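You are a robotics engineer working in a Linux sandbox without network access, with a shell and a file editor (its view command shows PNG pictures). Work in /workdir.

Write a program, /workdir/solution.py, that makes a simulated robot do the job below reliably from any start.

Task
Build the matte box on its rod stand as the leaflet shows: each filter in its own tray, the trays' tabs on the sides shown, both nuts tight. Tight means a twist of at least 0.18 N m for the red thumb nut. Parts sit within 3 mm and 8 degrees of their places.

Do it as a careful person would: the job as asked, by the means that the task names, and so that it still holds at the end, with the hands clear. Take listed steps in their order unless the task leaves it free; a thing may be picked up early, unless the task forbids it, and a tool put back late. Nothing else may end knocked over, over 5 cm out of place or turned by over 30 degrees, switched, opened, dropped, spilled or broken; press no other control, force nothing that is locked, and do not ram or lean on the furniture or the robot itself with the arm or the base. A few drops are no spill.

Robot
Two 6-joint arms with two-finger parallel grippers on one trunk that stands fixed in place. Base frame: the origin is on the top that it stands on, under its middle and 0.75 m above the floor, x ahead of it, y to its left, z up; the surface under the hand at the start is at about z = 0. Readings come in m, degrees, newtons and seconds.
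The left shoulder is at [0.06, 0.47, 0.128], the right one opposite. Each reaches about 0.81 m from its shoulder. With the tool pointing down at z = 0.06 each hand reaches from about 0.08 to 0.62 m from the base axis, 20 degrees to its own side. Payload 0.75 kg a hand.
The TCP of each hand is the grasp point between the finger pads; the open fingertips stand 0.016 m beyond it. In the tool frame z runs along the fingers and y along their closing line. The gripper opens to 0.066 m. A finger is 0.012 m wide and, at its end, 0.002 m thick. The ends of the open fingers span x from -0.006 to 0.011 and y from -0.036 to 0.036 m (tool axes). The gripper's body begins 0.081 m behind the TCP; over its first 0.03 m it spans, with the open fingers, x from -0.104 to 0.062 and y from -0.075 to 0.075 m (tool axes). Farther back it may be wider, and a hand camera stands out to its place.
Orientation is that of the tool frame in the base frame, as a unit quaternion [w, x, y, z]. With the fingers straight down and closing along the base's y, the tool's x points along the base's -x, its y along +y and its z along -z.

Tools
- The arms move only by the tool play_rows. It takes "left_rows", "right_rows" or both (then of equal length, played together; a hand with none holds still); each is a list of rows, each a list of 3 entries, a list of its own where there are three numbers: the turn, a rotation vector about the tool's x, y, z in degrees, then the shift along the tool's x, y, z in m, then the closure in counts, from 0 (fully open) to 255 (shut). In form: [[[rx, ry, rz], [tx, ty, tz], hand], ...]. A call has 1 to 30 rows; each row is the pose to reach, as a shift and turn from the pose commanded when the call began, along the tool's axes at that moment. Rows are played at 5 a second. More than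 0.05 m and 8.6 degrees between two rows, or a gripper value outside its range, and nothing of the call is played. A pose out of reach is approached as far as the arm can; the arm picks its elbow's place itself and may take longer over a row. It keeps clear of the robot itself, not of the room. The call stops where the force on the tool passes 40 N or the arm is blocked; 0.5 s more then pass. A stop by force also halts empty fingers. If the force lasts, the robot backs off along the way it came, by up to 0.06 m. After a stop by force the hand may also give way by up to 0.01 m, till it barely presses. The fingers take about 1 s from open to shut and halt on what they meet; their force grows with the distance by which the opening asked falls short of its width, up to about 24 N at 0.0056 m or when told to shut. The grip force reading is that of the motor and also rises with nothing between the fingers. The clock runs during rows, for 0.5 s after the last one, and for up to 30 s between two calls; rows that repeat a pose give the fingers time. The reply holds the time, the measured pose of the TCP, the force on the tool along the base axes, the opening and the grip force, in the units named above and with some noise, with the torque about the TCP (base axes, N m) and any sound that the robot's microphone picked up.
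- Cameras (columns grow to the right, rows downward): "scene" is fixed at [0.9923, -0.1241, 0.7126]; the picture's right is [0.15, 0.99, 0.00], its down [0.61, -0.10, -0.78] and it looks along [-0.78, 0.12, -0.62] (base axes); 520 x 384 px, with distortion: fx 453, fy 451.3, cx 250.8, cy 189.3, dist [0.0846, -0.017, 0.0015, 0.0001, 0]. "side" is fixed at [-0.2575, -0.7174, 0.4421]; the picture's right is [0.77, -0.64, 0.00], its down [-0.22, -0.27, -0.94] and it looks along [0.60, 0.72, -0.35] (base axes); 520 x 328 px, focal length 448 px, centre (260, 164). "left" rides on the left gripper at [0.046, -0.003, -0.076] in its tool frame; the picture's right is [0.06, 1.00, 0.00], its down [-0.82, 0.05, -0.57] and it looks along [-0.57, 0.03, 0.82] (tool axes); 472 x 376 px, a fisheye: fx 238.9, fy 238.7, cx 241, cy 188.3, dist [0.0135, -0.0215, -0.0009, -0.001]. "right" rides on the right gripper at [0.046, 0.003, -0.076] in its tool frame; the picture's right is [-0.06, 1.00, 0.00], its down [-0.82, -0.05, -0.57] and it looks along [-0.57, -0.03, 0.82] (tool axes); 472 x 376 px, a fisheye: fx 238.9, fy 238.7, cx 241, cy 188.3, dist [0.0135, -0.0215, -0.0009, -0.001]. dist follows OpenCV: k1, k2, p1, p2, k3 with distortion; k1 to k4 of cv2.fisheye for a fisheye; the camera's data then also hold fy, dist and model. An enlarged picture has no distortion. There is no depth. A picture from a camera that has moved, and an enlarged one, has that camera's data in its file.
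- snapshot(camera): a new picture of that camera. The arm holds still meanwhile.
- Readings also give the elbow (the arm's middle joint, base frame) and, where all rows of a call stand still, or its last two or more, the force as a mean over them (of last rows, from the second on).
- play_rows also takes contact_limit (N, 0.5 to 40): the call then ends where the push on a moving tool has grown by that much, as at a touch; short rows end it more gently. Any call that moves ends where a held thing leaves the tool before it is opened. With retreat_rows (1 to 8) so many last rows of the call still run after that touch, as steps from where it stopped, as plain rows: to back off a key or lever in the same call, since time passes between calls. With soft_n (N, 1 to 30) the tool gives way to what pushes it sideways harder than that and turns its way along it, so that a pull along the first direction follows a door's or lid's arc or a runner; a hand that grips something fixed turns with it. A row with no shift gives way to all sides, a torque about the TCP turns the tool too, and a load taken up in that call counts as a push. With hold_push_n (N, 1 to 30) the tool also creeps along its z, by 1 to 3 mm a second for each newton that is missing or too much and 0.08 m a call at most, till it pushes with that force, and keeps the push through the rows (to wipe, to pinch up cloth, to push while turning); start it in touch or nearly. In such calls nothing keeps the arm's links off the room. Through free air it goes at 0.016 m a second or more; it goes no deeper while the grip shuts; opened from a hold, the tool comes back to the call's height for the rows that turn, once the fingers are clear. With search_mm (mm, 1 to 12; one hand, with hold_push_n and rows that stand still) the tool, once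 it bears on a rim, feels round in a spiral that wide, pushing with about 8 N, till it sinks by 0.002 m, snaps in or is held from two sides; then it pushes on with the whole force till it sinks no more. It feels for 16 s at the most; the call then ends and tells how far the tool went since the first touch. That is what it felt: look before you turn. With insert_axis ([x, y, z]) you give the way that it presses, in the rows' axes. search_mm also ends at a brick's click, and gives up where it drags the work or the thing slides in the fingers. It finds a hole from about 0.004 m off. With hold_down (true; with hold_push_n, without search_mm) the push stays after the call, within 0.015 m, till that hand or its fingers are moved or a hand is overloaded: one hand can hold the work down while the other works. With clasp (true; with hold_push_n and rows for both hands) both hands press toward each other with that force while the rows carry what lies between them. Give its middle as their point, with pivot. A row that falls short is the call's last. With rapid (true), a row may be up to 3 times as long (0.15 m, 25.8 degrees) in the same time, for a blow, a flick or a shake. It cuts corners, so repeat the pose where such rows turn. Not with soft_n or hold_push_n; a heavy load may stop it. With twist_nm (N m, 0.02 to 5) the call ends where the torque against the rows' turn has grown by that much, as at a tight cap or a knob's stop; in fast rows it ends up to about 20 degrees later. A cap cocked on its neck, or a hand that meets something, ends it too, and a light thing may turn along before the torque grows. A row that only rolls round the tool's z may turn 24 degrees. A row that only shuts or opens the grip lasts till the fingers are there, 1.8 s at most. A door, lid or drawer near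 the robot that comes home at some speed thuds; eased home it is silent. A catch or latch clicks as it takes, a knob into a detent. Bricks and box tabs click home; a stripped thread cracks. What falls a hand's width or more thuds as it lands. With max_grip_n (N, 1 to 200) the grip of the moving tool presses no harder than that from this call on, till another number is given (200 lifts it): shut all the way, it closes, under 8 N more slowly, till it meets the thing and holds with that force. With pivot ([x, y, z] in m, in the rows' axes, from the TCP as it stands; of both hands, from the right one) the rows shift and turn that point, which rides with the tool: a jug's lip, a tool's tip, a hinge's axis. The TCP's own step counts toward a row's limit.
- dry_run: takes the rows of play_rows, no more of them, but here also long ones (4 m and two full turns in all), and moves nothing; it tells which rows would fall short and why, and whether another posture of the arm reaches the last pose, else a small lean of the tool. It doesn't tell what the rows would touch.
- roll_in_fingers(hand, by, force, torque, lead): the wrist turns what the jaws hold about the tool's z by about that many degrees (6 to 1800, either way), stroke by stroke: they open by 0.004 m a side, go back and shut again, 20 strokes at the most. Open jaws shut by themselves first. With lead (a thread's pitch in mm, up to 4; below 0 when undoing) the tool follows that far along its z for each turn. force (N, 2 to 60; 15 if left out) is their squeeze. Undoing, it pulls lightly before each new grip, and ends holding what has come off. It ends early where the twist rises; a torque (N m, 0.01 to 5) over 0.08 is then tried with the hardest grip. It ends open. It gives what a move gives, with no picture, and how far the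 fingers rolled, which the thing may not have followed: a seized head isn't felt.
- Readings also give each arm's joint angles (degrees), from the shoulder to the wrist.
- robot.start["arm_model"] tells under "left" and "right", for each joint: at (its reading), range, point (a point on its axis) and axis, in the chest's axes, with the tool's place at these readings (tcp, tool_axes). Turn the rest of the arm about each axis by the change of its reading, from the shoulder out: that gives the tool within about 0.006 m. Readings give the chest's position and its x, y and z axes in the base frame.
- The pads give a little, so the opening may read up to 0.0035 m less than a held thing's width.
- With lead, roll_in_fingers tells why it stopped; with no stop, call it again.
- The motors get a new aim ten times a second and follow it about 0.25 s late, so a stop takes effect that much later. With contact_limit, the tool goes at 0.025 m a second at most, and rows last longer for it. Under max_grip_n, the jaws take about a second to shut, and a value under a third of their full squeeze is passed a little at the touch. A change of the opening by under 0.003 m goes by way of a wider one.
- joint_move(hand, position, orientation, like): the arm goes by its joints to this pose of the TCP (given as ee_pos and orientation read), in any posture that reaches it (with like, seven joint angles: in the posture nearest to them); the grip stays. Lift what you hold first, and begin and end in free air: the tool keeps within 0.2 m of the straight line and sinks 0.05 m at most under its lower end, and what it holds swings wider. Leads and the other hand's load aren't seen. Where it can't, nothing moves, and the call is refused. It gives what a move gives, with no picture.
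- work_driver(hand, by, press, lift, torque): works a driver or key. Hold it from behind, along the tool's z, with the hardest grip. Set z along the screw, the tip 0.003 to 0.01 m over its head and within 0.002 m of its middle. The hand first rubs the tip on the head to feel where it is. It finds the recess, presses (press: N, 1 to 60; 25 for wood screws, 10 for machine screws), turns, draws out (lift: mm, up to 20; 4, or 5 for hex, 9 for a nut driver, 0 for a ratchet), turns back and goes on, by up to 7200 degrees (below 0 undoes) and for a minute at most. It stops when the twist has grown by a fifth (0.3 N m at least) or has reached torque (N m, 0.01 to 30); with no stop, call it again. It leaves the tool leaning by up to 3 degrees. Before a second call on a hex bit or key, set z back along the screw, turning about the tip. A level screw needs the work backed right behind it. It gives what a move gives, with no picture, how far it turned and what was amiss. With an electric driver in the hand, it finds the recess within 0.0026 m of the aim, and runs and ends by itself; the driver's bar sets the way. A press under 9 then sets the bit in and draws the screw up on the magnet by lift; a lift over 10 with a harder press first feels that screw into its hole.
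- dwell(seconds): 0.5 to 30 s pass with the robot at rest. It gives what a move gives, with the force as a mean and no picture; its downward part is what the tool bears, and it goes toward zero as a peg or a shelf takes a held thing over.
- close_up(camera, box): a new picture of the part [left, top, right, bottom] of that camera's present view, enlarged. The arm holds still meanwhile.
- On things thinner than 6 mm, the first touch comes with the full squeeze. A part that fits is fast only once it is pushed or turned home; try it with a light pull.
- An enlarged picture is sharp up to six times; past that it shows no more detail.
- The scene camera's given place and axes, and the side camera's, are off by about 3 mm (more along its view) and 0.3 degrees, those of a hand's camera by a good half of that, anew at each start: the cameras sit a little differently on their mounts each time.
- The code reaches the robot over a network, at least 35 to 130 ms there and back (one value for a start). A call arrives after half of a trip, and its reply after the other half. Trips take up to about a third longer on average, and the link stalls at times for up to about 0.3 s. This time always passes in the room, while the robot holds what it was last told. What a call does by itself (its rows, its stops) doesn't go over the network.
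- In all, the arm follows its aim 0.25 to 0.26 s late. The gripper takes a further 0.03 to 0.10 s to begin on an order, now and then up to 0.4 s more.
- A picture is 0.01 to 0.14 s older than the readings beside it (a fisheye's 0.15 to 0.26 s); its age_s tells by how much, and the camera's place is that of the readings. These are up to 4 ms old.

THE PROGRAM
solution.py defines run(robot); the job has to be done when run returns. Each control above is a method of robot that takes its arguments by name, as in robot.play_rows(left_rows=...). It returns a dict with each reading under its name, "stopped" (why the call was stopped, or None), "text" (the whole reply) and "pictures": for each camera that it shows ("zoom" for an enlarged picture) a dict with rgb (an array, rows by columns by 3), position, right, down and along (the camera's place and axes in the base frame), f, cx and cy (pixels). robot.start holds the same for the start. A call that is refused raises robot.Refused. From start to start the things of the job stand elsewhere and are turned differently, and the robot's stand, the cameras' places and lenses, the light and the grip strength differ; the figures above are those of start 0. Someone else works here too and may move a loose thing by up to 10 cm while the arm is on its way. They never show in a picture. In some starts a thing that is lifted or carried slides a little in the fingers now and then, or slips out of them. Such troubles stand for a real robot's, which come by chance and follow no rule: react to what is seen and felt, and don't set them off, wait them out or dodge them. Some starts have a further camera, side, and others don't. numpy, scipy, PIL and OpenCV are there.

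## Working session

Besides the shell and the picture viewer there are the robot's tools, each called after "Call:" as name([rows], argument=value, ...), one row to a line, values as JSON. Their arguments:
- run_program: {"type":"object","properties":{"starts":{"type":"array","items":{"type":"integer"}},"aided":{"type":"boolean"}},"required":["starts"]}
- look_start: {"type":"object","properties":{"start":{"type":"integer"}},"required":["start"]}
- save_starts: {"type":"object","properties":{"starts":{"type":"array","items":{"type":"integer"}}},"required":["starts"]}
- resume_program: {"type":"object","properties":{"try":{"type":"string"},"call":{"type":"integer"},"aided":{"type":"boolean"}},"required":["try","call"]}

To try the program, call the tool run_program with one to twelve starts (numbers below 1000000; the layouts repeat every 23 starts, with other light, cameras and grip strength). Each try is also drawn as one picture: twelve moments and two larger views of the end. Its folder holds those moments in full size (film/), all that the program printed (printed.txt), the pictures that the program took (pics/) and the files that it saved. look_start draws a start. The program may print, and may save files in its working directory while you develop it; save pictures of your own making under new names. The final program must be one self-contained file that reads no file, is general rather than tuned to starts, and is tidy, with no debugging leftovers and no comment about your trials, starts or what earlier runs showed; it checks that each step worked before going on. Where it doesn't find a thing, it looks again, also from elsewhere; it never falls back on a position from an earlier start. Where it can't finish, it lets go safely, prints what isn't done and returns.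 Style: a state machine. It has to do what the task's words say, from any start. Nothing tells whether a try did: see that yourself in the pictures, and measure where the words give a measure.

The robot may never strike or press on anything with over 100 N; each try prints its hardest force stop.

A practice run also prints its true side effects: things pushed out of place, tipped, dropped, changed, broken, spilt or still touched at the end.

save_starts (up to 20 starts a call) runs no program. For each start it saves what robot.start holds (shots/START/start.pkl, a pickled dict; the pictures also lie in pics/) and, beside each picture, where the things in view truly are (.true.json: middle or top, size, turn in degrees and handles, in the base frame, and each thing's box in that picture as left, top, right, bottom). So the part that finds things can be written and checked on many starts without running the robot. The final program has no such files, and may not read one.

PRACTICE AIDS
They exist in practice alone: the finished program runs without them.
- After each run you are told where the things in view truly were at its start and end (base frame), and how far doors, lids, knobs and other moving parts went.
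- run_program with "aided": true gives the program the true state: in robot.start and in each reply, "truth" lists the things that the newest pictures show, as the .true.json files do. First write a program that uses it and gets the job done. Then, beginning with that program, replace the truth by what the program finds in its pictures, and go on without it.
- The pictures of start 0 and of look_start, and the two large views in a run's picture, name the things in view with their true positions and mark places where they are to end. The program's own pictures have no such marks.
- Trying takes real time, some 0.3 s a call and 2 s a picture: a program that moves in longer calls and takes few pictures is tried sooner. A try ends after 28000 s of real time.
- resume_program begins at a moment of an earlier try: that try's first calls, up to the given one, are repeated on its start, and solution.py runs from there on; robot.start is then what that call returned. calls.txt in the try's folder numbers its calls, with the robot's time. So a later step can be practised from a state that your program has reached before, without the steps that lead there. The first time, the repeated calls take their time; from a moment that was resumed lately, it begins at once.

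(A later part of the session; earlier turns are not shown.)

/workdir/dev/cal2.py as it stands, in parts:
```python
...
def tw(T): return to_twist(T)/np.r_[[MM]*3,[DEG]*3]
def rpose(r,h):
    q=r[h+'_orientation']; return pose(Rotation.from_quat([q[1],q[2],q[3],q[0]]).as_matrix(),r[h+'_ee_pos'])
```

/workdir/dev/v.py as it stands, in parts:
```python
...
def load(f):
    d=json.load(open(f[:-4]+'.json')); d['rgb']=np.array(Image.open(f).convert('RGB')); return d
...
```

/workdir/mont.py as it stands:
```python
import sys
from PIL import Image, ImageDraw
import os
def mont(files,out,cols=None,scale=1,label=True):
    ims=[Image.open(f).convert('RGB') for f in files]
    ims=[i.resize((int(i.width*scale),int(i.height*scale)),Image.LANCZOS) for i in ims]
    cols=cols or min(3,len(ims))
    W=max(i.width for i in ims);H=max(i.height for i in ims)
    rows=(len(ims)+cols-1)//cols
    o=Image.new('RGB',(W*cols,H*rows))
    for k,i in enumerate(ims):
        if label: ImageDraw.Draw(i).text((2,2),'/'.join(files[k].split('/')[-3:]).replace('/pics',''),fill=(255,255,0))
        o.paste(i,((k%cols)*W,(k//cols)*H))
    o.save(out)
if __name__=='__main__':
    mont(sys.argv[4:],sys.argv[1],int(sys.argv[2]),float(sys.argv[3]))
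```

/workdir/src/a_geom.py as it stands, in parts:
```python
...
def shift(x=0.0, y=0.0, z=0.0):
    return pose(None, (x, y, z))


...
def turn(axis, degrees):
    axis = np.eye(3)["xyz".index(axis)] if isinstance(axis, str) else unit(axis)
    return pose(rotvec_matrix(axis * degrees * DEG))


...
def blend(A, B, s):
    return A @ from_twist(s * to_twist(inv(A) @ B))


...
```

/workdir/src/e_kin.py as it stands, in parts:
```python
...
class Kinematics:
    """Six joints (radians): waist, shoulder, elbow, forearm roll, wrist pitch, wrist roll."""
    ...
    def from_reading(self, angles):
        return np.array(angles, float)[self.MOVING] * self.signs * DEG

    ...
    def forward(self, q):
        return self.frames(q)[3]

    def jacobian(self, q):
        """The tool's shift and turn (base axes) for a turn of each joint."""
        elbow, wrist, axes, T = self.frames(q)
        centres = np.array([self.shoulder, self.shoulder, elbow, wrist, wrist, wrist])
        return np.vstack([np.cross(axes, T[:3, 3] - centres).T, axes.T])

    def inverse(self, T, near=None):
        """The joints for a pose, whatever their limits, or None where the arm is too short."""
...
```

```bash
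cd /workdir && cat > /tmp/t7.py <<'EOF'
exec(open('/workdir/dev/cal2.py').read())
import matplotlib
EOF
python3 /tmp/t7.py 2>&1 | tail -1; cat > /tmp/t7.py <<'EOF'
exec(open('/workdir/dev/cal2.py').read())
for s in(0,):
    out,am=pickle.load(open(f'/workdir/runs/012_start{s}/recs.pkl','rb')); K=Kinematics(am['right'],np.array([0,0,.128]))
    q0=out[0][1]
    for tag,qc,r in out:
        q=K.from_reading(r['right_joint angles']); T=rpose(r,'right')
        print(tag.ljust(6),r['time'],((qc-q0)/DEG).round(1)[:1],'read',((q-q0)/DEG).round(1),'err',((q-qc)/DEG).round(1),((T[:3,3]-K.forward(qc)[:3,3])*1e3).round(1),r['right_ft_force'])
print(out[5][2]['text'])
EOF
python3 /tmp/t7.py
```

```text
ModuleNotFoundError: No module named 'matplotlib'
start  2.8 [0.] read [-0.2  0.6 -0.4  0.1  0.1 -0.1] err [-0.2  0.6 -0.4  0.1  0.1 -0.1] [ 2.  1. -3.] [4.7, 8.6, 3.1]
dwell  6.3 [0.] read [-0.1  0.6 -0.3  0.1  0.1 -0. ] err [-0.1  0.6 -0.3  0.1  0.1 -0. ] [ 1.7  0.7 -2.9] [4.1, 7.7, 2.5]
dwell  9.9 [0.] read [-0.1  0.5 -0.2  0.1  0.1 -0. ] err [-0.1  0.5 -0.2  0.1  0.1 -0. ] [ 1.5  0.5 -2.8] [2.5, 6.6, 1.9]
dwell  13.5 [0.] read [-0.1  0.4 -0.1  0.   0.1 -0. ] err [-0.1  0.4 -0.1  0.   0.1 -0. ] [ 1.4  0.7 -2.5] [3.1, 4.6, 1.9]
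all    14.4 [0.2] read [-0.   0.4 -0.1  0.   0.2  0.1] err [-0.2  0.2  0.1 -0.2  0.  -0.1] [ 1.7 -0.7 -2.2] [0.9, 1.3, -0.1]
all    15.4 [0.4] read [ 0.4  0.4 -0.1  0.   0.2  0.5] err [-0.   0.   0.3 -0.4 -0.2  0.1] [ 1.4 -0.8 -1.3] [2.0, 2.5, 2.3]
all    16.4 [0.6] read [ 0.4  0.4 -0.1  0.4  0.3  0.6] err [-0.2 -0.2  0.5 -0.2 -0.3 -0. ] [ 1.6 -1.8 -1. ] [0.0, -0.6, -0.5]
all    17.3 [0.8] read [ 0.8  0.4 -0.2  0.4  0.4  1. ] err [-0.  -0.4  0.6 -0.4 -0.4  0.2] [ 0.4 -1.7 -0.5] [-0.6, -0.8, -1.2]
all    18.3 [1.] read [ 0.9  0.4 -0.3  0.6  1.   1. ] err [-0.1 -0.6  0.7 -0.4  0.  -0. ] [ 1.3 -4.   0.6] [-2.5, -7.5, -3.0]
all    19.2 [1.2] read [ 1.2  0.5 -0.5  0.6  1.1  1.4] err [-0.  -0.7  0.7 -0.6 -0.1  0.2] [ 0.6 -4.   1.9] [-0.9, -5.9, -1.7]
all    20.2 [1.4] read [ 1.5  0.8 -0.7  0.8  1.5  1.6] err [ 0.1 -0.6  0.7 -0.6  0.1  0.2] [ 0.2 -3.8  0.9] [-1.5, -7.9, -4.7]
all    21.2 [1.6] read [ 1.5  0.9 -0.8  1.2  1.5  1.7] err [-0.1 -0.7  0.8 -0.4 -0.1  0.1] [ 0.9 -4.5  1.4] [-2.1, -6.4, -3.7]
all    22.1 [1.4] read [ 1.5  0.9 -0.8  1.2  1.5  1.8] err [ 0.1 -0.5  0.6 -0.2  0.1  0.4] [-1.1 -3.   0.8] [-2.4, -6.9, -1.9]
all    23.1 [1.2] read [ 1.5  0.9 -0.8  0.9  1.   1.5] err [ 0.3 -0.3  0.4 -0.3 -0.2  0.3] [-1.3 -0.4  0.6] [1.7, 1.9, 0.4]
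all    24.0 [1.] read [ 1.5  0.9 -0.8  0.9  1.3  1.4] err [ 0.5 -0.1  0.2 -0.1  0.3  0.4] [-3.4  0.1 -0.2] [-1.0, -0.8, -0.7]
all    25.0 [0.8] read [ 1.4  0.9 -0.8  0.6  0.9  1.3] err [ 0.6  0.1 -0.  -0.2  0.1  0.5] [-3.5  2.  -0.7] [1.4, 4.2, 2.3]
all    26.0 [0.6] read [ 1.1  0.9 -0.8  0.6  0.8  1.1] err [ 0.5  0.3 -0.2  0.   0.2  0.5] [-2.9  2.1 -1.2] [1.7, 5.7, 3.3]
all    26.9 [0.4] read [ 1.   0.8 -0.5  0.3  0.5  1. ] err [ 0.6  0.4 -0.1 -0.1  0.1  0.6] [-3.4  3.1 -2.7] [2.5, 8.5, 2.2]
all    27.9 [0.2] read [ 0.6  0.8 -0.5  0.3  0.5  0.6] err [ 0.4  0.6 -0.3  0.1  0.3  0.4] [-2.3  2.7 -3.3] [2.2, 5.6, 0.0]
all    28.9 [0.] read [ 0.6  0.5 -0.1 -0.1 -0.1  0.4] err [ 0.6  0.5 -0.1 -0.1 -0.1  0.4] [-3.   3.4 -3.7] [3.3, 9.0, 2.7]
all    29.8 [-0.2] read [ 0.2  0.4 -0.  -0.1 -0.2  0.2] err [ 0.4  0.6 -0.2  0.1  0.   0.4] [-2.   3.  -4.2] [2.7, 8.1, 3.5]
all    30.8 [-0.4] read [ 0.2  0.3  0.1 -0.3 -0.2 -0.1] err [ 0.6  0.7 -0.3  0.1  0.2  0.3] [-2.7  3.8 -4. ] [3.0, 8.0, 2.0]
all    31.7 [-0.6] read [-0.1 -0.1  0.4 -0.4 -0.6 -0.3] err [ 0.5  0.5 -0.2  0.2  0.   0.3] [-2.6  3.4 -3.5] [2.7, 8.7, 3.0]
all    32.7 [-0.8] read [-0.3 -0.4  0.8 -0.6 -0.7 -0.5] err [ 0.5  0.4 -0.   0.2  0.1  0.3] [-3.6  2.9 -3.5] [2.5, 8.6, 2.6]
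all    33.7 [-1.] read [-0.5 -0.4  0.8 -0.9 -0.7 -0.6] err [ 0.5  0.6 -0.2  0.1  0.3  0.4] [-2.8  3.  -3.9] [1.8, 6.3, 2.4]
all    34.7 [-1.2] read [-0.8 -0.8  1.3 -0.9 -1.4 -0.8] err [ 0.4  0.4  0.1  0.3 -0.2  0.4] [-2.7  2.8 -3.9] [3.2, 7.9, 2.7]
all    35.7 [-1.4] read [-0.8 -0.9  1.4 -1.4 -1.4 -1. ] err [ 0.6  0.5 -0.   0.   0.   0.4] [-3.4  2.9 -3.8] [2.1, 5.7, 1.8]
all    36.6 [-1.6] read [-1.3 -1.   1.5 -1.4 -1.4 -1.4] err [ 0.3  0.6 -0.1  0.2  0.2  0.2] [-2.3  2.5 -4.3] [0.9, 4.7, 0.0]
all    37.6 [-1.4] read [-1.3 -1.   1.5 -1.4 -1.4 -1.4] err [ 0.1  0.4  0.1  0.   0.  -0. ] [-0.6  1.1 -3.6] [1.8, 3.3, -0.2]
all    38.6 [-1.2] read [-1.2 -1.   1.5 -1.4 -1.4 -1.2] err [-0.   0.2  0.3 -0.2 -0.2 -0. ] [ 0.9 -0.1 -2.9] [2.8, 4.4, 1.1]
all    39.5 [-1.] read [-1.  -1.   1.5 -1.4 -1.2 -0.9] err [-0.   0.   0.5 -0.4 -0.2  0.1] [ 1.4 -1.3 -2.6] [1.6, 1.1, 0.4]
all    40.5 [-0.8] read [-1.  -1.   1.5 -1.  -0.9 -0.8] err [-0.2 -0.2  0.7 -0.2 -0.1 -0. ] [ 1.1 -2.8 -2.3] [-0.3, -3.5, -3.1]
all    41.5 [-0.6] read [-0.6 -1.   1.4 -1.  -0.9 -0.4] err [-0.  -0.4  0.8 -0.4 -0.3  0.2] [ 0.6 -3.  -1.4] [-1.1, -2.2, -0.9]
all    42.4 [-0.4] read [-0.6 -1.   1.2 -0.6 -0.8 -0.3] err [-0.2 -0.6  0.8 -0.2 -0.4  0.1] [ 1.  -3.6 -0. ] [-2.9, -7.5, -3.7]
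all    43.4 [-0.2] read [-0.2 -0.9  1.1 -0.6 -0.7 -0. ] err [-0.  -0.7  0.9 -0.4 -0.5  0.2] [ 0.2 -3.   0.4] [-1.2, -5.4, -2.6]
all    44.4 [0.] read [-0.1 -0.6  0.7 -0.4 -0.1  0.1] err [-0.1 -0.6  0.7 -0.4 -0.1  0.1] [ 0.5 -3.4  0.4] [-2.8, -6.9, -3.6]
dwell  49.9 [0.] read [-0.  -0.5  0.6 -0.3 -0.1  0.1] err [-0.  -0.5  0.6 -0.3 -0.1  0.1] [ 0.4 -2.7  0.9] [-1.5, -5.0, -2.6]
dwell  55.5 [0.] read [-0.  -0.5  0.4 -0.3 -0.1  0.1] err [-0.  -0.5  0.4 -0.3 -0.1  0.1] [ 0.3 -2.2  1.3] [-1.5, -4.0, -2.1]
ret1   57.8 [0.] read [ 0.3  0.7 -0.3  0.1  0.3  0.4] err [ 0.3  0.7 -0.3  0.1  0.3  0.4] [-1.4  2.7 -4. ] [3.5, 8.4, 3.5]
dwell  58.9 [0.] read [ 0.3  0.7 -0.3  0.1  0.3  0.3] err [ 0.3  0.7 -0.3  0.1  0.3  0.3] [-1.4  2.5 -4. ] [2.3, 7.6, 2.1]
dwell  60.4 [0.] read [ 0.3  0.7 -0.3  0.1  0.3  0.3] err [ 0.3  0.7 -0.3  0.1  0.3  0.3] [-1.4  2.3 -3.9] [3.1, 6.7, 2.3]
dwell  65.0 [0.] read [ 0.3  0.6 -0.2  0.1  0.3  0.3] err [ 0.3  0.6 -0.2  0.1  0.3  0.3] [-1.5  2.1 -3.6] [2.1, 6.2, 1.7]
ret-1  67.3 [0.] read [ 0.1 -0.8  0.9 -0.5 -0.1  0.1] err [ 0.1 -0.8  0.9 -0.5 -0.1  0.1] [-0.8 -3.9  1.3] [-2.4, -7.3, -3.8]
dwell  68.4 [0.] read [ 0.1 -0.7  0.8 -0.5  0.   0.2] err [ 0.1 -0.7  0.8 -0.5  0.   0.2] [-0.9 -3.6  1.4] [-2.7, -6.9, -3.6]
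dwell  69.9 [0.] read [ 0.2 -0.7  0.7 -0.5  0.   0.2] err [ 0.2 -0.7  0.7 -0.5  0.   0.2] [-0.9 -3.4  1.6] [-1.6, -5.5, -3.1]
dwell  74.5 [0.] read [ 0.2 -0.7  0.6 -0.5  0.   0.2] err [ 0.2 -0.7  0.6 -0.5  0.   0.2] [-0.9 -2.7  1.9] [-2.0, -4.5, -2.2]
ret1   76.8 [0.] read [ 0.5  0.5 -0.1  0.   0.1  0.5] err [ 0.5  0.5 -0.1  0.   0.1  0.5] [-2.4  2.9 -3.3] [3.2, 7.8, 2.9]
dwell  77.9 [0.] read [ 0.5  0.5 -0.1 -0.1  0.   0.4] err [ 0.5  0.5 -0.1 -0.1  0.   0.4] [-2.3  2.7 -3.4] [3.0, 7.8, 2.7]
dwell  79.5 [0.] read [ 0.5  0.5 -0.  -0.1  0.   0.4] err [ 0.5  0.5 -0.  -0.1  0.   0.4] [-2.3  2.5 -3.4] [2.8, 7.1, 2.9]
dwell  84.0 [0.] read [ 0.4  0.4  0.1 -0.1  0.   0.4] err [ 0.4  0.4  0.1 -0.1  0.   0.4] [-2.1  2.  -3.4] [3.2, 6.3, 2.1]
ret-1  86.3 [0.] read [-0.  -0.8  0.8 -0.4  0.1 -0.2] err [-0.  -0.8  0.8 -0.4  0.1 -0.2] [-0.1 -4.4  1.6] [-3.9, -6.4, -4.7]
dwell  87.4 [0.] read [-0.  -0.7  0.7 -0.4  0.1 -0.2] err [-0.  -0.7  0.7 -0.4  0.1 -0.2] [-0.2 -4.2  1.7] [-2.2, -7.1, -3.7]
dwell  89.0 [0.] read [-0.  -0.7  0.6 -0.4  0.1 -0.2] err [-0.  -0.7  0.6 -0.4  0.1 -0.2] [-0.2 -3.9  1.9] [-1.9, -6.8, -3.2]
dwell  93.5 [0.] read [ 0.1 -0.7  0.5 -0.4  0.1 -0.2] err [ 0.1 -0.7  0.5 -0.4  0.1 -0.2] [-0.3 -3.3  2.2] [-2.2, -5.8, -1.6]
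time: 15.4
left_ee_pos: [0.3043, 0.1804, 0.2603]
left_orientation: [-0.007, 0.003, 1.0, 0.008]
left_ft_force: [1.1, -2.1, 0.8]
left_wrist_torque: [0.06, 0.01, 0.01]
left_width: 0.0659
left_grip_force: 0.0
left_joint angles: [49.8, 5.0, 0.0, 77.7, 0.1, 98.5, 49.5]
left_elbow: [0.115, 0.405, 0.4221]
right_ee_pos: [0.2778, -0.0982, 0.2375]
right_orientation: [0.128, 0.001, 0.992, -0.004]
right_ft_force: [2.0, 2.5, 2.3]
right_wrist_torque: [0.02, 0.04, 0.07]
right_width: 0.0659
right_grip_force: 0.0
right_joint angles: [65.9, 9.7, 0.0, 77.1, -13.6, 87.5, 65.9]
right_elbow: [0.105, -0.37, 0.4139]
right joints allow a turn about the tool's z of: [100.0, -240.0]
chest position: [0.0001, 0.0001, 0.1279]
chest axes: [[1.0, 0.0, 0.0], [0.0, 1.0, 0.0], [0.0, 0.0, 1.0]]
```

```bash
cd /workdir && cat > solution.py <<'EOF'
exec(open('/workdir/dev/cal2.py').read())
def run(robot):
    st=robot.start; out=[]
    for h in('right',):
        K=Kinematics(st['arm_model'][h],np.array([0,0,.128])); cmd=rpose(st,h)
        def go(Ts,hold=1):
            nonlocal cmd
            rows=[[list(tw(inv(cmd)@T)[3:]),list((inv(cmd)@T)[:3,3]),0] for T in Ts]; rows+=[rows[-1]]*hold
            r=robot.play_rows(**{h+'_rows':[[[float(x) for x in a],[float(x) for x in b],c] for a,b,c in rows]}); cmd=Ts[-1]
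            return r
        def rec(tag,r): out.append((tag,K.inverse(cmd),{k:v for k,v in r.items() if k not in('truth','pictures')}))
        T=shift(.28,-.1,.24)@turn('y',180-15)
        r=go([blend(cmd,T,k/8) for k in range(1,9)],3); rec('start',r)
        for k in range(6): rec('same',go([T],1))
        q0=K.inverse(T); d=2*DEG*np.array([1,1,-1,1,1,1])
        for k in range(8):
            go([K.forward(q0+d)],1); rec('back',go([T],k%2*3))
        for n in range(1,21): rec('roll',go([T@turn('z',n*.1)],1))
        for n in range(1,21): rec('waist',go([K.forward(q0+np.array([n*.1,0,0,0,0,2])*DEG)],1))
        for n in range(1,21): rec('pitch',go([K.forward(q0+np.array([2,0,0,0,n*.1,2])*DEG)],1))
    pickle.dump((out,st['arm_model']),open('recs.pkl','wb'))
EOF
cat > /tmp/t7.py <<'EOF'
exec(open('/workdir/dev/cal2.py').read())
out,am=pickle.load(open(glob.glob(f'/workdir/runs/{sys.argv[1]}*/recs.pkl')[0],'rb')); K=Kinematics(am['right'],np.array([0,0,.128]))
q0=out[0][1]
for tag,qc,r in out:
    q=K.from_reading(r['right_joint angles']); T=rpose(r,'right')
    print(tag.ljust(6),*['%.1f'%x for x in (q-q0)/DEG],'|',*['%.1f'%x for x in (T[:3,3]-K.forward(qc)[:3,3])*1e3])
EOF
```

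```text
(no output)
```

Call:
run_program(starts=[12], aided=true)

```text
start 12: the program ran to its end; ended at 82 s after 83 calls; force stops 0; side effects: none; picture: runs/013_start12/film.png
truly, at the start (base frame, m): filter housing middle [0.447, 0.235, 0.064], turned -62.0 degrees; blue filter tray middle [0.206, 0.08, 0.076], turned -90.0 degrees; yellow filter tray middle [0.184, 0.138, 0.076], turned 90.0 degrees; grey square filter middle [0.195, 0.242, 0.061], turned -90.0 degrees; orange square filter middle [0.195, 0.192, 0.061], turned -90.0 degrees; lens hood middle [0.293, -0.254, 0.072], turned 92.0 degrees; top flag middle [0.224, -0.397, 0.008], turned 88.0 degrees; red thumb nut middle [0.101, -0.169, 0.018], turned 121.0 degrees; red thumb nut middle [0.328, -0.067, 0.018], turned 42.0 degrees; matte box leaflet middle [0.516, -0.07, 0.144], turned -90.0 degrees; rod stand middle [0.245, -0.075, 0.042], turned -90.0 degrees; matte box kit board middle [0.355, -0.07, 0.024], turned -90.0 degrees
truly, at the end (base frame, m): filter housing middle [0.447, 0.235, 0.064], turned -62.0 degrees; blue filter tray middle [0.206, 0.08, 0.076], turned -90.0 degrees; yellow filter tray middle [0.184, 0.138, 0.076], turned 90.0 degrees; grey square filter middle [0.195, 0.242, 0.061], turned -90.0 degrees; orange square filter middle [0.195, 0.192, 0.061], turned -90.0 degrees; lens hood middle [0.293, -0.254, 0.072], turned 92.0 degrees; top flag middle [0.224, -0.397, 0.008], turned 88.0 degrees; red thumb nut middle [0.101, -0.169, 0.018], turned 121.0 degrees; red thumb nut middle [0.328, -0.067, 0.018], turned 42.0 degrees; rod stand middle [0.245, -0.075, 0.042], turned -90.0 degrees; matte box kit board middle [0.355, -0.07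, 0.024], turned -90.0 degrees; matte box leaflet middle [0.516, -0.07, 0.144], turned -90.0 degrees
```

```bash
cd /workdir && python3 /tmp/t7.py 013
```

```text
start  -0.1 0.3 0.3 0.1 -0.3 -0.2 | 0.6 0.4 -3.7
same   -0.1 0.2 0.3 0.1 -0.3 -0.2 | 0.5 0.3 -3.7
same   -0.1 0.2 0.3 0.1 -0.3 -0.2 | 0.4 0.3 -3.7
same   -0.1 0.2 0.3 0.1 -0.3 -0.2 | 0.3 0.2 -3.7
same   -0.1 0.2 0.4 0.1 -0.3 -0.2 | 0.3 0.2 -3.6
same   -0.1 0.2 0.4 0.1 -0.3 -0.2 | 0.2 0.1 -3.6
same   -0.0 0.1 0.4 0.1 -0.3 -0.1 | 0.1 0.1 -3.6
back   0.3 0.6 -0.2 0.1 0.1 0.5 | -1.6 2.6 -3.0
back   0.6 0.3 0.2 -0.2 0.0 0.7 | -3.1 1.9 -3.2
back   0.5 0.3 0.2 -0.2 0.1 0.6 | -2.8 1.2 -3.5
back   0.6 0.6 -0.0 -0.2 0.1 0.6 | -2.7 3.0 -4.5
back   0.5 0.7 -0.3 -0.1 0.3 0.5 | -1.7 2.5 -4.1
back   0.1 0.8 -0.0 0.1 -0.2 0.2 | 0.3 2.8 -6.5
back   0.4 0.7 -0.0 -0.2 -0.3 0.5 | -0.6 3.6 -5.4
back   0.4 0.2 0.6 -0.2 -0.3 0.5 | -2.2 1.0 -4.8
roll   0.4 0.2 0.6 -0.2 -0.4 0.5 | -2.1 1.1 -4.7
roll   0.4 0.2 0.6 -0.2 -0.4 0.4 | -1.9 0.9 -4.7
roll   0.4 0.2 0.6 -0.2 -0.4 0.4 | -1.9 0.9 -4.6
roll   0.4 0.1 0.6 -0.2 -0.4 0.4 | -1.9 0.8 -4.5
roll   0.4 0.1 0.7 -0.2 -0.4 0.4 | -1.9 0.7 -4.5
roll   0.4 0.1 0.7 -0.2 -0.4 0.4 | -1.8 0.7 -4.4
roll   0.4 0.1 0.7 -0.2 -0.4 0.4 | -1.8 0.6 -4.3
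roll   0.4 0.1 0.7 -0.2 -0.4 0.4 | -1.8 0.5 -4.3
roll   0.4 0.1 0.7 -0.2 -0.4 0.4 | -1.7 0.5 -4.1
roll   0.4 0.1 0.7 -0.2 -0.4 1.0 | -1.6 0.4 -4.0
roll   0.4 0.0 0.7 -0.2 -0.4 1.0 | -1.6 0.4 -3.8
roll   0.4 0.0 0.7 -0.2 -0.4 1.1 | -1.5 0.4 -3.7
roll   0.4 0.0 0.7 -0.2 -0.4 1.1 | -1.5 0.4 -3.6
roll   0.4 0.0 0.7 -0.2 -0.4 1.1 | -1.6 0.4 -3.6
roll   0.4 0.0 0.7 -0.3 -0.4 1.1 | -1.6 0.3 -3.5
roll   0.4 0.0 0.7 -0.3 -0.2 1.4 | -1.6 -0.2 -3.6
roll   0.3 0.0 0.7 -0.3 -0.4 1.5 | -1.3 0.3 -3.5
roll   0.3 0.0 0.7 -0.3 -0.4 1.5 | -1.3 0.3 -3.4
roll   0.3 0.0 0.6 -0.3 -0.2 1.7 | -1.5 -0.2 -3.4
roll   0.3 0.0 0.7 -0.3 -0.4 1.8 | -1.2 0.5 -3.1
waist  0.3 0.0 0.7 -0.3 -0.4 1.9 | -0.6 0.1 -3.1
waist  0.3 0.0 0.7 -0.3 -0.4 2.0 | 0.1 -0.3 -3.0
waist  0.3 -0.1 0.7 -0.3 -0.5 2.0 | 0.7 -0.7 -3.0
waist  0.3 -0.1 0.6 -0.3 -0.1 2.0 | 0.8 -2.0 -2.8
waist  0.4 -0.1 0.6 -0.3 -0.1 2.0 | 1.1 -2.1 -2.6
waist  0.6 0.0 0.5 -0.3 -0.1 2.1 | 0.4 -1.6 -2.4
waist  0.7 0.0 0.5 -0.3 -0.1 2.2 | 0.6 -1.7 -2.3
waist  0.7 -0.1 0.5 -0.3 0.0 2.2 | 1.2 -2.1 -2.2
waist  0.8 0.0 0.4 -0.3 0.1 2.2 | 0.6 -2.2 -1.7
waist  0.9 0.0 0.3 -0.3 0.1 2.2 | 1.3 -2.4 -1.6
waist  1.2 0.0 0.3 -0.3 0.1 2.2 | 0.0 -1.6 -1.7
waist  1.2 0.0 0.4 -0.3 -0.5 2.2 | 1.3 -0.1 -1.4
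waist  1.2 0.0 0.4 -0.3 -0.5 2.2 | 1.7 -0.4 -1.5
waist  1.3 -0.1 0.6 -0.3 -0.7 2.2 | 1.6 -0.5 -2.6
waist  1.5 -0.1 0.6 -0.3 -0.7 2.2 | 0.9 0.1 -2.7
waist  1.5 -0.1 0.6 -0.3 -0.7 2.2 | 1.5 -0.3 -2.7
waist  1.8 -0.1 0.6 -0.3 -0.7 2.2 | 0.7 -0.1 -2.9
waist  1.8 -0.1 0.6 -0.3 -0.7 2.2 | 1.2 -0.4 -2.9
waist  1.8 -0.1 0.6 -0.3 -0.6 2.2 | 1.3 -0.7 -2.7
waist  2.0 -0.1 0.6 -0.3 -0.5 2.2 | 0.7 -0.7 -2.5
pitch  2.1 -0.1 0.6 -0.3 -0.5 2.2 | 0.9 -0.2 -2.4
pitch  2.1 -0.1 0.6 -0.3 -0.5 2.2 | 0.9 -0.0 -2.2
pitch  2.1 -0.1 0.5 -0.3 0.4 2.1 | 0.1 -1.8 -1.5
pitch  2.1 -0.1 0.4 -0.3 0.4 2.1 | 0.3 -1.4 -1.4
pitch  2.1 -0.1 0.4 -0.3 0.4 2.1 | 0.4 -0.9 -1.1
pitch  2.1 -0.1 0.4 -0.3 0.4 2.1 | 0.5 -0.6 -1.0
pitch  2.1 -0.1 0.4 -0.3 0.4 2.1 | 0.7 -0.2 -0.9
pitch  2.1 -0.1 0.4 -0.3 0.4 2.1 | 0.8 0.1 -0.9
pitch  2.1 -0.1 0.3 -0.3 0.9 2.1 | 0.0 -1.2 -0.8
pitch  2.1 -0.1 0.3 -0.3 0.9 2.1 | 0.1 -0.7 -0.6
pitch  2.1 -0.1 0.2 -0.3 0.9 2.1 | 0.2 -0.3 -0.4
pitch  2.1 -0.1 0.2 -0.3 0.9 2.1 | 0.3 0.0 -0.3
pitch  2.1 -0.1 0.2 -0.3 1.0 2.1 | 0.4 0.3 -0.2
pitch  2.1 -0.1 0.2 -0.3 1.2 2.1 | 0.3 0.1 -0.1
pitch  2.1 -0.1 0.2 -0.3 1.4 2.1 | 0.4 -0.4 -0.2
pitch  2.1 -0.1 0.2 -0.3 1.4 2.1 | 0.5 -0.1 -0.1
pitch  2.1 -0.1 0.1 -0.3 1.5 2.1 | 0.6 0.2 0.1
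pitch  2.1 -0.1 0.1 -0.3 1.5 2.1 | 0.7 0.5 0.1
pitch  2.1 -0.1 0.1 -0.2 2.0 2.1 | -0.1 -0.9 0.3
pitch  2.1 -0.1 0.1 -0.2 2.0 2.1 | 0.1 -0.5 0.4
```

```bash
cd /workdir && cat > /tmp/t8.py <<'EOF'
exec(open('/workdir/dev/cal2.py').read())
rows=[]
for run in('012_start12','013_start12'):
    out,am=pickle.load(open(f'/workdir/runs/{run}/recs.pkl','rb')); K=Kinematics(am['right'],np.array([0,0,.128]))
    for tag,qc,r in out:
        q=K.from_reading(r['right_joint angles']); T=rpose(r,'right'); q=(q+K.inverse(T,q))/2
        W=np.r_[r.get('right_mean force',r['right_ft_force']),r['right_wrist_torque']]
        rows.append((run,tag,(q-qc)/DEG,K.jacobian(q).T@W,'right_mean force' in r,q,qc))
E=np.array([r[2] for r in rows]); Tq=np.array([r[3] for r in rows])
for j in range(6):
    a,b=np.polyfit(E[:,j],Tq[:,j],1); print(j,'Nm/rad',round(a/DEG,1),'b',round(b,2),'corr',np.corrcoef(E[:,j],Tq[:,j])[0,1].round(2),'range',Tq[:,j].min().round(2),Tq[:,j].max().round(2))
for r in rows:
    if r[0][:3]=='013' and r[1]!='same': print(r[1].ljust(5),*['%.1f'%x for x in r[2]],'|',*['%.2f'%x for x in r[3]],r[4])
EOF
python3 /tmp/t8.py | head -58
```

```text
0 Nm/rad 70.9 b -0.14 corr 0.67 range -0.85 0.84
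1 Nm/rad -26.7 b 0.23 corr -0.46 range -0.57 1.25
2 Nm/rad 132.4 b -1.26 corr 0.47 range -2.65 2.43
3 Nm/rad -2.6 b -0.01 corr -0.05 range -0.33 0.28
4 Nm/rad -4.7 b -0.37 corr -0.02 range -1.7 1.43
5 Nm/rad 10.0 b -0.02 corr 0.75 range -0.12 0.11
start -0.1 0.3 0.3 0.2 -0.3 -0.2 | 0.24 -0.34 -2.29 -0.15 -1.63 -0.08 True
back  0.3 0.6 -0.3 0.1 0.2 0.4 | 0.12 -0.11 -2.24 -0.06 -1.63 0.11 False
back  0.6 0.3 0.2 -0.2 -0.0 0.7 | 0.60 -0.09 -2.13 0.10 -1.54 0.09 True
back  0.5 0.3 0.2 -0.2 0.1 0.6 | 0.77 -0.34 -2.16 0.16 -1.44 0.05 False
back  0.6 0.6 0.0 -0.2 0.0 0.6 | 0.63 -0.12 -2.12 0.13 -1.54 0.08 True
back  0.4 0.7 -0.3 -0.1 0.3 0.5 | 0.32 -0.57 -2.65 -0.05 -1.70 0.11 False
back  0.1 0.9 -0.0 0.2 -0.2 0.2 | 0.40 -0.25 -2.19 -0.01 -1.52 0.04 True
back  0.4 0.8 -0.0 -0.2 -0.3 0.5 | -0.10 -0.18 -2.20 -0.23 -1.57 0.06 False
back  0.4 0.2 0.7 -0.2 -0.4 0.5 | 0.60 -0.04 -2.14 0.15 -1.58 0.09 True
roll  0.4 0.2 0.6 -0.2 -0.4 0.4 | 0.19 -0.03 -1.78 0.02 -1.32 0.09 False
roll  0.4 0.2 0.6 -0.2 -0.4 0.2 | 0.34 0.32 -1.37 0.09 -1.17 0.11 False
roll  0.4 0.2 0.6 -0.2 -0.4 0.1 | 0.37 0.35 -0.73 0.17 -0.85 0.07 False
roll  0.4 0.1 0.6 -0.2 -0.4 0.0 | 0.15 0.12 -1.67 -0.15 -1.31 -0.06 False
roll  0.4 0.1 0.7 -0.2 -0.4 -0.1 | 0.11 0.50 -1.02 -0.07 -0.99 -0.08 False
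roll  0.4 0.1 0.7 -0.2 -0.4 -0.2 | 0.53 0.29 -1.27 0.09 -1.11 -0.09 False
roll  0.4 0.1 0.7 -0.2 -0.4 -0.3 | 0.57 -0.09 -1.31 0.06 -0.95 -0.07 False
roll  0.4 0.1 0.7 -0.2 -0.4 -0.4 | 0.23 0.15 -1.00 -0.05 -0.83 -0.09 False
roll  0.4 0.1 0.7 -0.2 -0.4 -0.5 | 0.56 0.12 -1.09 0.09 -0.87 -0.08 False
roll  0.3 0.1 0.7 -0.2 -0.4 -0.1 | 0.09 0.70 0.41 0.14 -0.16 -0.07 False
roll  0.3 0.0 0.7 -0.2 -0.4 -0.2 | 0.21 0.15 -0.32 0.07 -0.32 -0.08 False
roll  0.3 0.1 0.6 -0.2 -0.3 -0.1 | 0.39 0.11 -0.25 0.18 -0.30 -0.06 False
roll  0.3 0.1 0.6 -0.2 -0.3 -0.2 | 0.08 0.84 -0.05 0.09 -0.49 -0.10 False
roll  0.3 0.1 0.6 -0.2 -0.3 -0.3 | 0.21 -0.07 -0.62 0.05 -0.44 -0.05 False
roll  0.3 0.1 0.6 -0.2 -0.3 -0.4 | 0.23 0.23 -0.26 0.07 -0.34 -0.07 False
roll  0.3 0.1 0.6 -0.3 -0.2 -0.2 | 0.34 0.03 -1.08 0.04 -0.78 -0.02 False
roll  0.3 0.0 0.6 -0.2 -0.4 -0.3 | 0.15 0.29 -0.66 -0.01 -0.63 -0.07 False
roll  0.3 0.0 0.6 -0.2 -0.4 -0.4 | 0.42 0.20 0.65 0.28 0.41 -0.04 False
roll  0.3 0.0 0.6 -0.3 -0.2 -0.2 | -0.47 0.25 0.07 -0.20 -0.08 -0.07 False
roll  0.3 0.0 0.6 -0.3 -0.4 -0.2 | -0.02 0.21 -0.72 -0.08 -0.59 -0.06 False
waist 0.2 0.0 0.6 -0.3 -0.4 -0.2 | 0.28 0.02 -0.82 -0.01 -0.58 -0.11 False
waist 0.1 0.0 0.6 -0.3 -0.4 -0.0 | -0.03 0.24 -0.61 -0.08 -0.57 -0.08 False
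waist -0.0 -0.0 0.6 -0.3 -0.4 -0.0 | 0.21 0.25 -0.80 0.03 -0.74 -0.04 False
waist -0.1 -0.0 0.6 -0.3 -0.1 -0.0 | -0.64 1.25 1.84 -0.04 0.72 -0.00 False
waist -0.1 -0.0 0.5 -0.3 -0.1 -0.1 | -0.14 0.74 1.27 0.15 0.56 -0.05 False
waist -0.0 0.0 0.5 -0.3 -0.1 0.1 | -0.20 0.56 0.51 -0.05 0.05 -0.07 False
waist -0.0 0.0 0.5 -0.3 -0.0 0.2 | -0.03 0.62 0.70 0.09 0.13 -0.08 False
waist -0.1 -0.0 0.5 -0.3 0.0 0.2 | -0.38 0.72 0.95 0.01 0.26 0.10 False
waist -0.1 -0.0 0.4 -0.3 0.1 0.2 | -0.57 0.94 2.00 0.04 0.99 0.04 False
waist -0.1 -0.0 0.3 -0.3 0.1 0.2 | -0.70 0.91 1.80 -0.07 0.85 0.01 False
waist 0.0 -0.0 0.4 -0.2 0.1 0.1 | -0.38 0.01 0.33 -0.13 0.23 -0.04 False
waist -0.0 0.0 0.4 -0.3 -0.5 0.2 | -0.18 -0.38 -1.80 -0.28 -1.15 -0.01 False
waist -0.1 -0.0 0.4 -0.3 -0.5 0.2 | 0.06 -0.40 -1.81 -0.16 -1.12 0.04 False
waist -0.1 -0.1 0.6 -0.3 -0.7 0.1 | -0.24 -0.37 -1.81 -0.33 -1.19 -0.02 False
waist -0.0 -0.0 0.6 -0.3 -0.7 0.2 | 0.22 -0.19 -1.07 -0.00 -0.81 -0.08 False
waist -0.1 -0.0 0.6 -0.3 -0.7 0.2 | 0.09 0.29 -0.81 -0.06 -0.88 -0.06 False
waist 0.1 -0.1 0.6 -0.3 -0.7 0.2 | 0.20 -0.29 -1.41 -0.09 -1.00 0.01 False
waist -0.0 -0.1 0.6 -0.3 -0.7 0.2 | -0.31 -0.06 -1.25 -0.29 -0.99 0.02 False
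waist -0.1 -0.0 0.6 -0.2 -0.5 0.2 | -0.11 0.60 0.07 0.03 -0.25 0.02 False
waist -0.0 -0.0 0.6 -0.2 -0.4 0.1 | -0.23 0.63 1.01 0.06 0.39 0.00 False
pitch 0.0 -0.0 0.5 -0.2 -0.5 0.1 | 0.19 0.24 -0.51 0.03 -0.56 0.04 False
pitch 0.0 -0.0 0.5 -0.3 -0.6 0.1 | -0.13 0.11 -0.20 -0.04 -0.20 0.09 False
pitch 0.1 -0.1 0.5 -0.3 0.1 0.1 | -0.36 0.81 1.77 0.11 0.93 0.04 False
```

```bash
cd /workdir
cat > solution.py <<'EOF'
exec(open('/workdir/dev/cal2.py').read())
def run(robot):
    st=robot.start; out=[]
    for h in('right',):
        K=Kinematics(st['arm_model'][h],np.array([0,0,.128])); cmd=rpose(st,h)
        def go(Ts,hold=1,**kw):
            nonlocal cmd
            if kw.get('jm'):
                q=Rotation.from_matrix(Ts[-1][:3,:3]).as_quat(); cmd=Ts[-1]
                return robot.joint_move(hand=h,position=[float(x) for x in cmd[:3,3]],orientation=[float(x) for x in q[[3,0,1,2]]])
            rows=[[list(tw(inv(cmd)@T)[3:]),list((inv(cmd)@T)[:3,3]),0] for T in Ts]; rows+=[rows[-1]]*hold
            r=robot.play_rows(**{h+'_rows':[[[float(x) for x in a],[float(x) for x in b],c] for a,b,c in rows]},**kw); cmd=Ts[-1]
            return r
        def rec(tag,r): out.append((tag,K.inverse(cmd),{k:v for k,v in r.items() if k not in('truth','pictures')}))
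        T=shift(.28,-.1,.24)@turn('y',180-15)
        r=go([blend(cmd,T,k/8) for k in range(1,9)],3); rec('start',r)
        q0=K.inverse(T); d=2*DEG*np.array([1,1,-1,1,1,1])
        for tag,kw in(('jm',dict(jm=1)),('soft',dict(soft_n=30)),('cl',dict(contact_limit=30)),('rapid',dict(rapid=True))):
          try:
            for k in range(5):
                go([K.forward(q0+d)],1,**kw); rec(tag,go([T],1,**kw))
            for n in range(1,11): rec(tag+'P',go([K.forward(q0-np.array([0,0,0,0,n*.1,0])*DEG)],1,**kw))
          except robot.Refused as e: print(tag,e)
    pickle.dump((out,st['arm_model']),open('recs.pkl','wb'))
EOF
```

```text
(no output)
```

Call:
run_program(starts=[12], aided=true)

```text
start 12: the program ran to its end; ended at 83 s after 81 calls; force stops 0; side effects: none; picture: runs/014_start12/film.png
truly, at the start (base frame, m): filter housing middle [0.447, 0.235, 0.064], turned -62.0 degrees; blue filter tray middle [0.206, 0.08, 0.076], turned -90.0 degrees; yellow filter tray middle [0.184, 0.138, 0.076], turned 90.0 degrees; grey square filter middle [0.195, 0.242, 0.061], turned -90.0 degrees; orange square filter middle [0.195, 0.192, 0.061], turned -90.0 degrees; lens hood middle [0.293, -0.254, 0.072], turned 92.0 degrees; top flag middle [0.224, -0.397, 0.008], turned 88.0 degrees; red thumb nut middle [0.101, -0.169, 0.018], turned 121.0 degrees; red thumb nut middle [0.328, -0.067, 0.018], turned 42.0 degrees; matte box leaflet middle [0.516, -0.07, 0.144], turned -90.0 degrees; rod stand middle [0.245, -0.075, 0.042], turned -90.0 degrees; matte box kit board middle [0.355, -0.07, 0.024], turned -90.0 degrees
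truly, at the end (base frame, m): filter housing middle [0.447, 0.235, 0.064], turned -62.0 degrees; blue filter tray middle [0.206, 0.08, 0.076], turned -90.0 degrees; yellow filter tray middle [0.184, 0.138, 0.076], turned 90.0 degrees; grey square filter middle [0.195, 0.242, 0.061], turned -90.0 degrees; orange square filter middle [0.195, 0.192, 0.061], turned -90.0 degrees; lens hood middle [0.293, -0.254, 0.072], turned 92.0 degrees; top flag middle [0.224, -0.397, 0.008], turned 88.0 degrees; red thumb nut middle [0.101, -0.169, 0.018], turned 121.0 degrees; red thumb nut middle [0.328, -0.067, 0.018], turned 42.0 degrees; rod stand middle [0.245, -0.075, 0.042], turned -90.0 degrees; matte box kit board middle [0.355, -0.07, 0.024], turned -90.0 degrees; matte box leaflet middle [0.516, -0.07, 0.144], turned -90.0 degrees
```

```bash
cd /workdir && python3 /tmp/t7.py 014; cat runs/014*/printed.txt
```

```text
start  -0.1 0.3 0.3 0.1 -0.3 -0.2 | 0.6 0.4 -3.7
jm     0.1 1.5 0.1 0.4 0.2 0.2 | -1.0 2.4 -12.6
jm     0.1 1.4 0.2 0.4 0.1 0.2 | -0.9 2.2 -12.4
jm     0.1 1.5 0.1 0.4 0.1 0.2 | -0.6 2.7 -12.1
jm     0.2 1.6 0.1 0.2 0.2 0.3 | -0.6 2.7 -12.3
jm     0.2 1.5 0.1 0.1 0.2 0.5 | -1.1 2.6 -12.6
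jmP    0.2 1.4 0.2 0.1 0.1 0.4 | -1.1 2.0 -12.5
jmP    0.2 1.4 0.2 0.1 0.1 0.4 | -1.2 1.7 -12.5
jmP    0.2 1.4 0.3 0.1 -0.3 -0.0 | -0.6 2.3 -12.2
jmP    0.2 1.4 0.3 0.1 -0.3 -0.0 | -0.7 1.9 -12.3
jmP    0.2 1.3 0.5 0.1 -0.6 -0.0 | -0.6 2.0 -12.7
jmP    0.2 1.3 0.5 0.1 -0.6 -0.0 | -0.7 1.7 -12.6
jmP    0.2 1.3 0.5 0.1 -0.6 -0.0 | -0.9 1.3 -12.6
jmP    0.2 1.3 0.5 0.1 -0.6 -0.0 | -0.9 1.0 -12.5
jmP    0.2 1.3 0.5 0.1 -0.7 -0.0 | -1.0 0.9 -12.5
jmP    0.2 1.3 0.5 0.1 -0.7 -0.0 | -1.1 0.5 -12.4
soft   0.2 1.4 0.3 0.1 0.0 0.1 | -0.6 2.2 -12.4
soft   0.2 1.4 0.3 0.1 0.0 0.2 | -0.7 2.2 -12.6
soft   0.2 1.6 -0.0 0.2 0.3 0.4 | -1.0 2.6 -12.0
soft   0.3 1.6 -0.1 0.2 0.5 0.4 | -1.3 2.6 -12.5
soft   0.2 1.4 0.3 0.2 0.1 0.1 | -0.8 2.2 -12.2
softP  0.2 1.4 0.3 0.2 0.1 0.1 | -0.9 1.9 -12.3
softP  0.2 1.4 0.3 0.2 0.1 -0.0 | -1.1 1.5 -12.3
softP  0.1 1.3 0.3 0.2 -0.2 -0.0 | -0.9 1.8 -12.0
softP  0.1 1.3 0.3 0.2 -0.2 -0.0 | -1.1 1.4 -12.1
softP  0.1 1.3 0.3 0.2 -0.2 -0.0 | -1.2 1.1 -12.0
softP  0.1 1.3 0.4 0.2 -0.5 -0.0 | -0.9 1.5 -12.0
softP  0.1 1.3 0.4 0.2 -0.5 -0.0 | -1.1 1.1 -12.1
softP  0.1 1.3 0.4 0.2 -0.7 -0.0 | -0.9 1.6 -11.9
softP  0.1 1.3 0.4 0.2 -0.7 -0.0 | -1.1 1.1 -12.0
softP  0.1 1.2 0.4 0.2 -0.7 -0.0 | -1.1 0.8 -11.9
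cl     0.6 1.2 0.5 0.2 0.1 0.8 | -3.9 2.8 -12.6
cl     0.8 1.4 0.3 0.1 0.6 0.8 | -5.0 2.7 -12.7
cl     0.9 1.4 0.3 -0.1 0.2 1.1 | -4.8 3.9 -12.4
cl     0.8 1.5 -0.0 0.1 0.4 0.9 | -4.4 4.2 -12.0
cl     0.7 1.1 0.7 0.0 0.0 0.9 | -4.1 2.5 -12.5
clP    0.7 1.1 0.8 0.0 0.0 0.9 | -4.2 2.1 -12.5
clP    0.6 1.1 0.8 0.0 -0.1 0.8 | -4.0 1.8 -12.6
clP    0.6 1.1 0.8 0.0 -0.1 0.7 | -3.9 1.1 -12.8
clP    0.6 1.1 0.8 0.0 -0.3 0.7 | -3.8 1.6 -12.5
clP    0.6 1.1 0.8 0.0 -0.3 0.7 | -3.8 1.3 -12.4
clP    0.5 1.1 0.8 0.0 -0.3 0.6 | -3.3 0.3 -12.5
clP    0.5 1.0 0.8 -0.1 -0.6 0.2 | -3.1 0.9 -12.6
clP    0.4 1.0 0.8 -0.1 -0.8 0.2 | -2.9 1.0 -12.5
clP    0.4 1.0 0.8 0.0 -0.8 0.2 | -3.1 0.6 -12.5
clP    0.4 1.0 0.8 -0.1 -1.2 0.2 | -2.4 1.6 -12.2
rapid  0.2 1.0 1.0 0.5 -0.2 0.2 | -2.7 0.7 -13.7
rapid  -0.1 1.5 0.5 0.1 0.0 0.1 | 1.2 0.5 -14.4
rapid  0.1 1.1 0.8 0.1 -0.2 0.1 | -0.5 0.4 -12.9
rapid  -0.0 1.0 1.0 0.4 -0.3 0.1 | -1.1 -0.0 -13.5
rapid  0.2 1.2 0.4 0.2 0.2 0.2 | -1.3 1.0 -11.8
rapidP 0.2 1.2 0.4 0.2 0.1 0.2 | -1.1 1.0 -11.8
rapidP 0.2 1.2 0.5 0.2 0.1 0.2 | -1.4 0.6 -11.9
rapidP 0.2 1.2 0.6 0.2 -0.4 0.2 | -1.2 1.3 -12.2
rapidP 0.2 1.2 0.6 0.2 -0.4 0.2 | -1.4 0.9 -12.3
rapidP 0.2 1.2 0.6 0.2 -0.4 0.2 | -1.5 0.5 -12.3
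rapidP 0.2 1.1 0.6 0.1 -0.6 0.2 | -1.3 1.0 -12.3
rapidP 0.2 1.1 0.7 0.1 -0.6 0.2 | -1.5 0.6 -12.3
rapidP 0.2 1.1 0.8 0.1 -0.8 0.2 | -1.5 0.4 -12.8
rapidP 0.2 1.1 0.9 0.1 -1.2 0.2 | -1.0 1.0 -13.7
rapidP 0.2 1.1 0.9 0.1 -1.2 0.2 | -1.1 0.6 -13.7
```

```bash
cd /workdir
P=$(ls -d runs/005*)/pics; ls $P | grep png | tr '\n' ' '; python3 - <<'EOF'
import json
d=json.load(open('/workdir/dev/ds1.json')); print({k:len(v) for k,v in d.items()}); print(d.get('top flag'))
EOF
python3 mont.py view/a.png 3 1.1 $P/019_*.png $P/020_*.png $P/023_*.png $P/024_*.png $P/029_*.png $P/030_*.png
```

```text
000_left.png 000_right.png 000_scene.png 000_side.png 003_right.png 004_zoom.png 005_zoom.png 008_right.png 009_zoom.png 010_zoom.png 012_right.png 013_zoom.png 014_zoom.png 018_right.png 019_zoom.png 020_zoom.png 022_right.png 023_zoom.png 024_zoom.png 028_right.png 029_zoom.png 030_zoom.png 034_left.png 035_zoom.png 036_zoom.png 038_left.png 039_zoom.png 042_left.png 043_zoom.png {'leaflet': 9, 'rod stand': 16, 'lens hood': 15, 'top flag': 7, 'blue filter tray': 16, 'filter housing': 11}
[[3, 'scene', '/workdir/runs/009_start3/pics/009_zoom.png'], [0, 'scene', '/workdir/runs/010_start0/pics/010_zoom.png'], [0, 'side', '/workdir/runs/010_start0/pics/014_zoom.png'], [15, 'scene', '/workdir/runs/010_start15/pics/009_zoom.png'], [19, 'scene', '/workdir/runs/010_start19/pics/009_zoom.png'], [6, 'scene', '/workdir/runs/010_start6/pics/010_zoom.png'], [8, 'side', '/workdir/runs/010_start8/pics/013_zoom.png']]
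```

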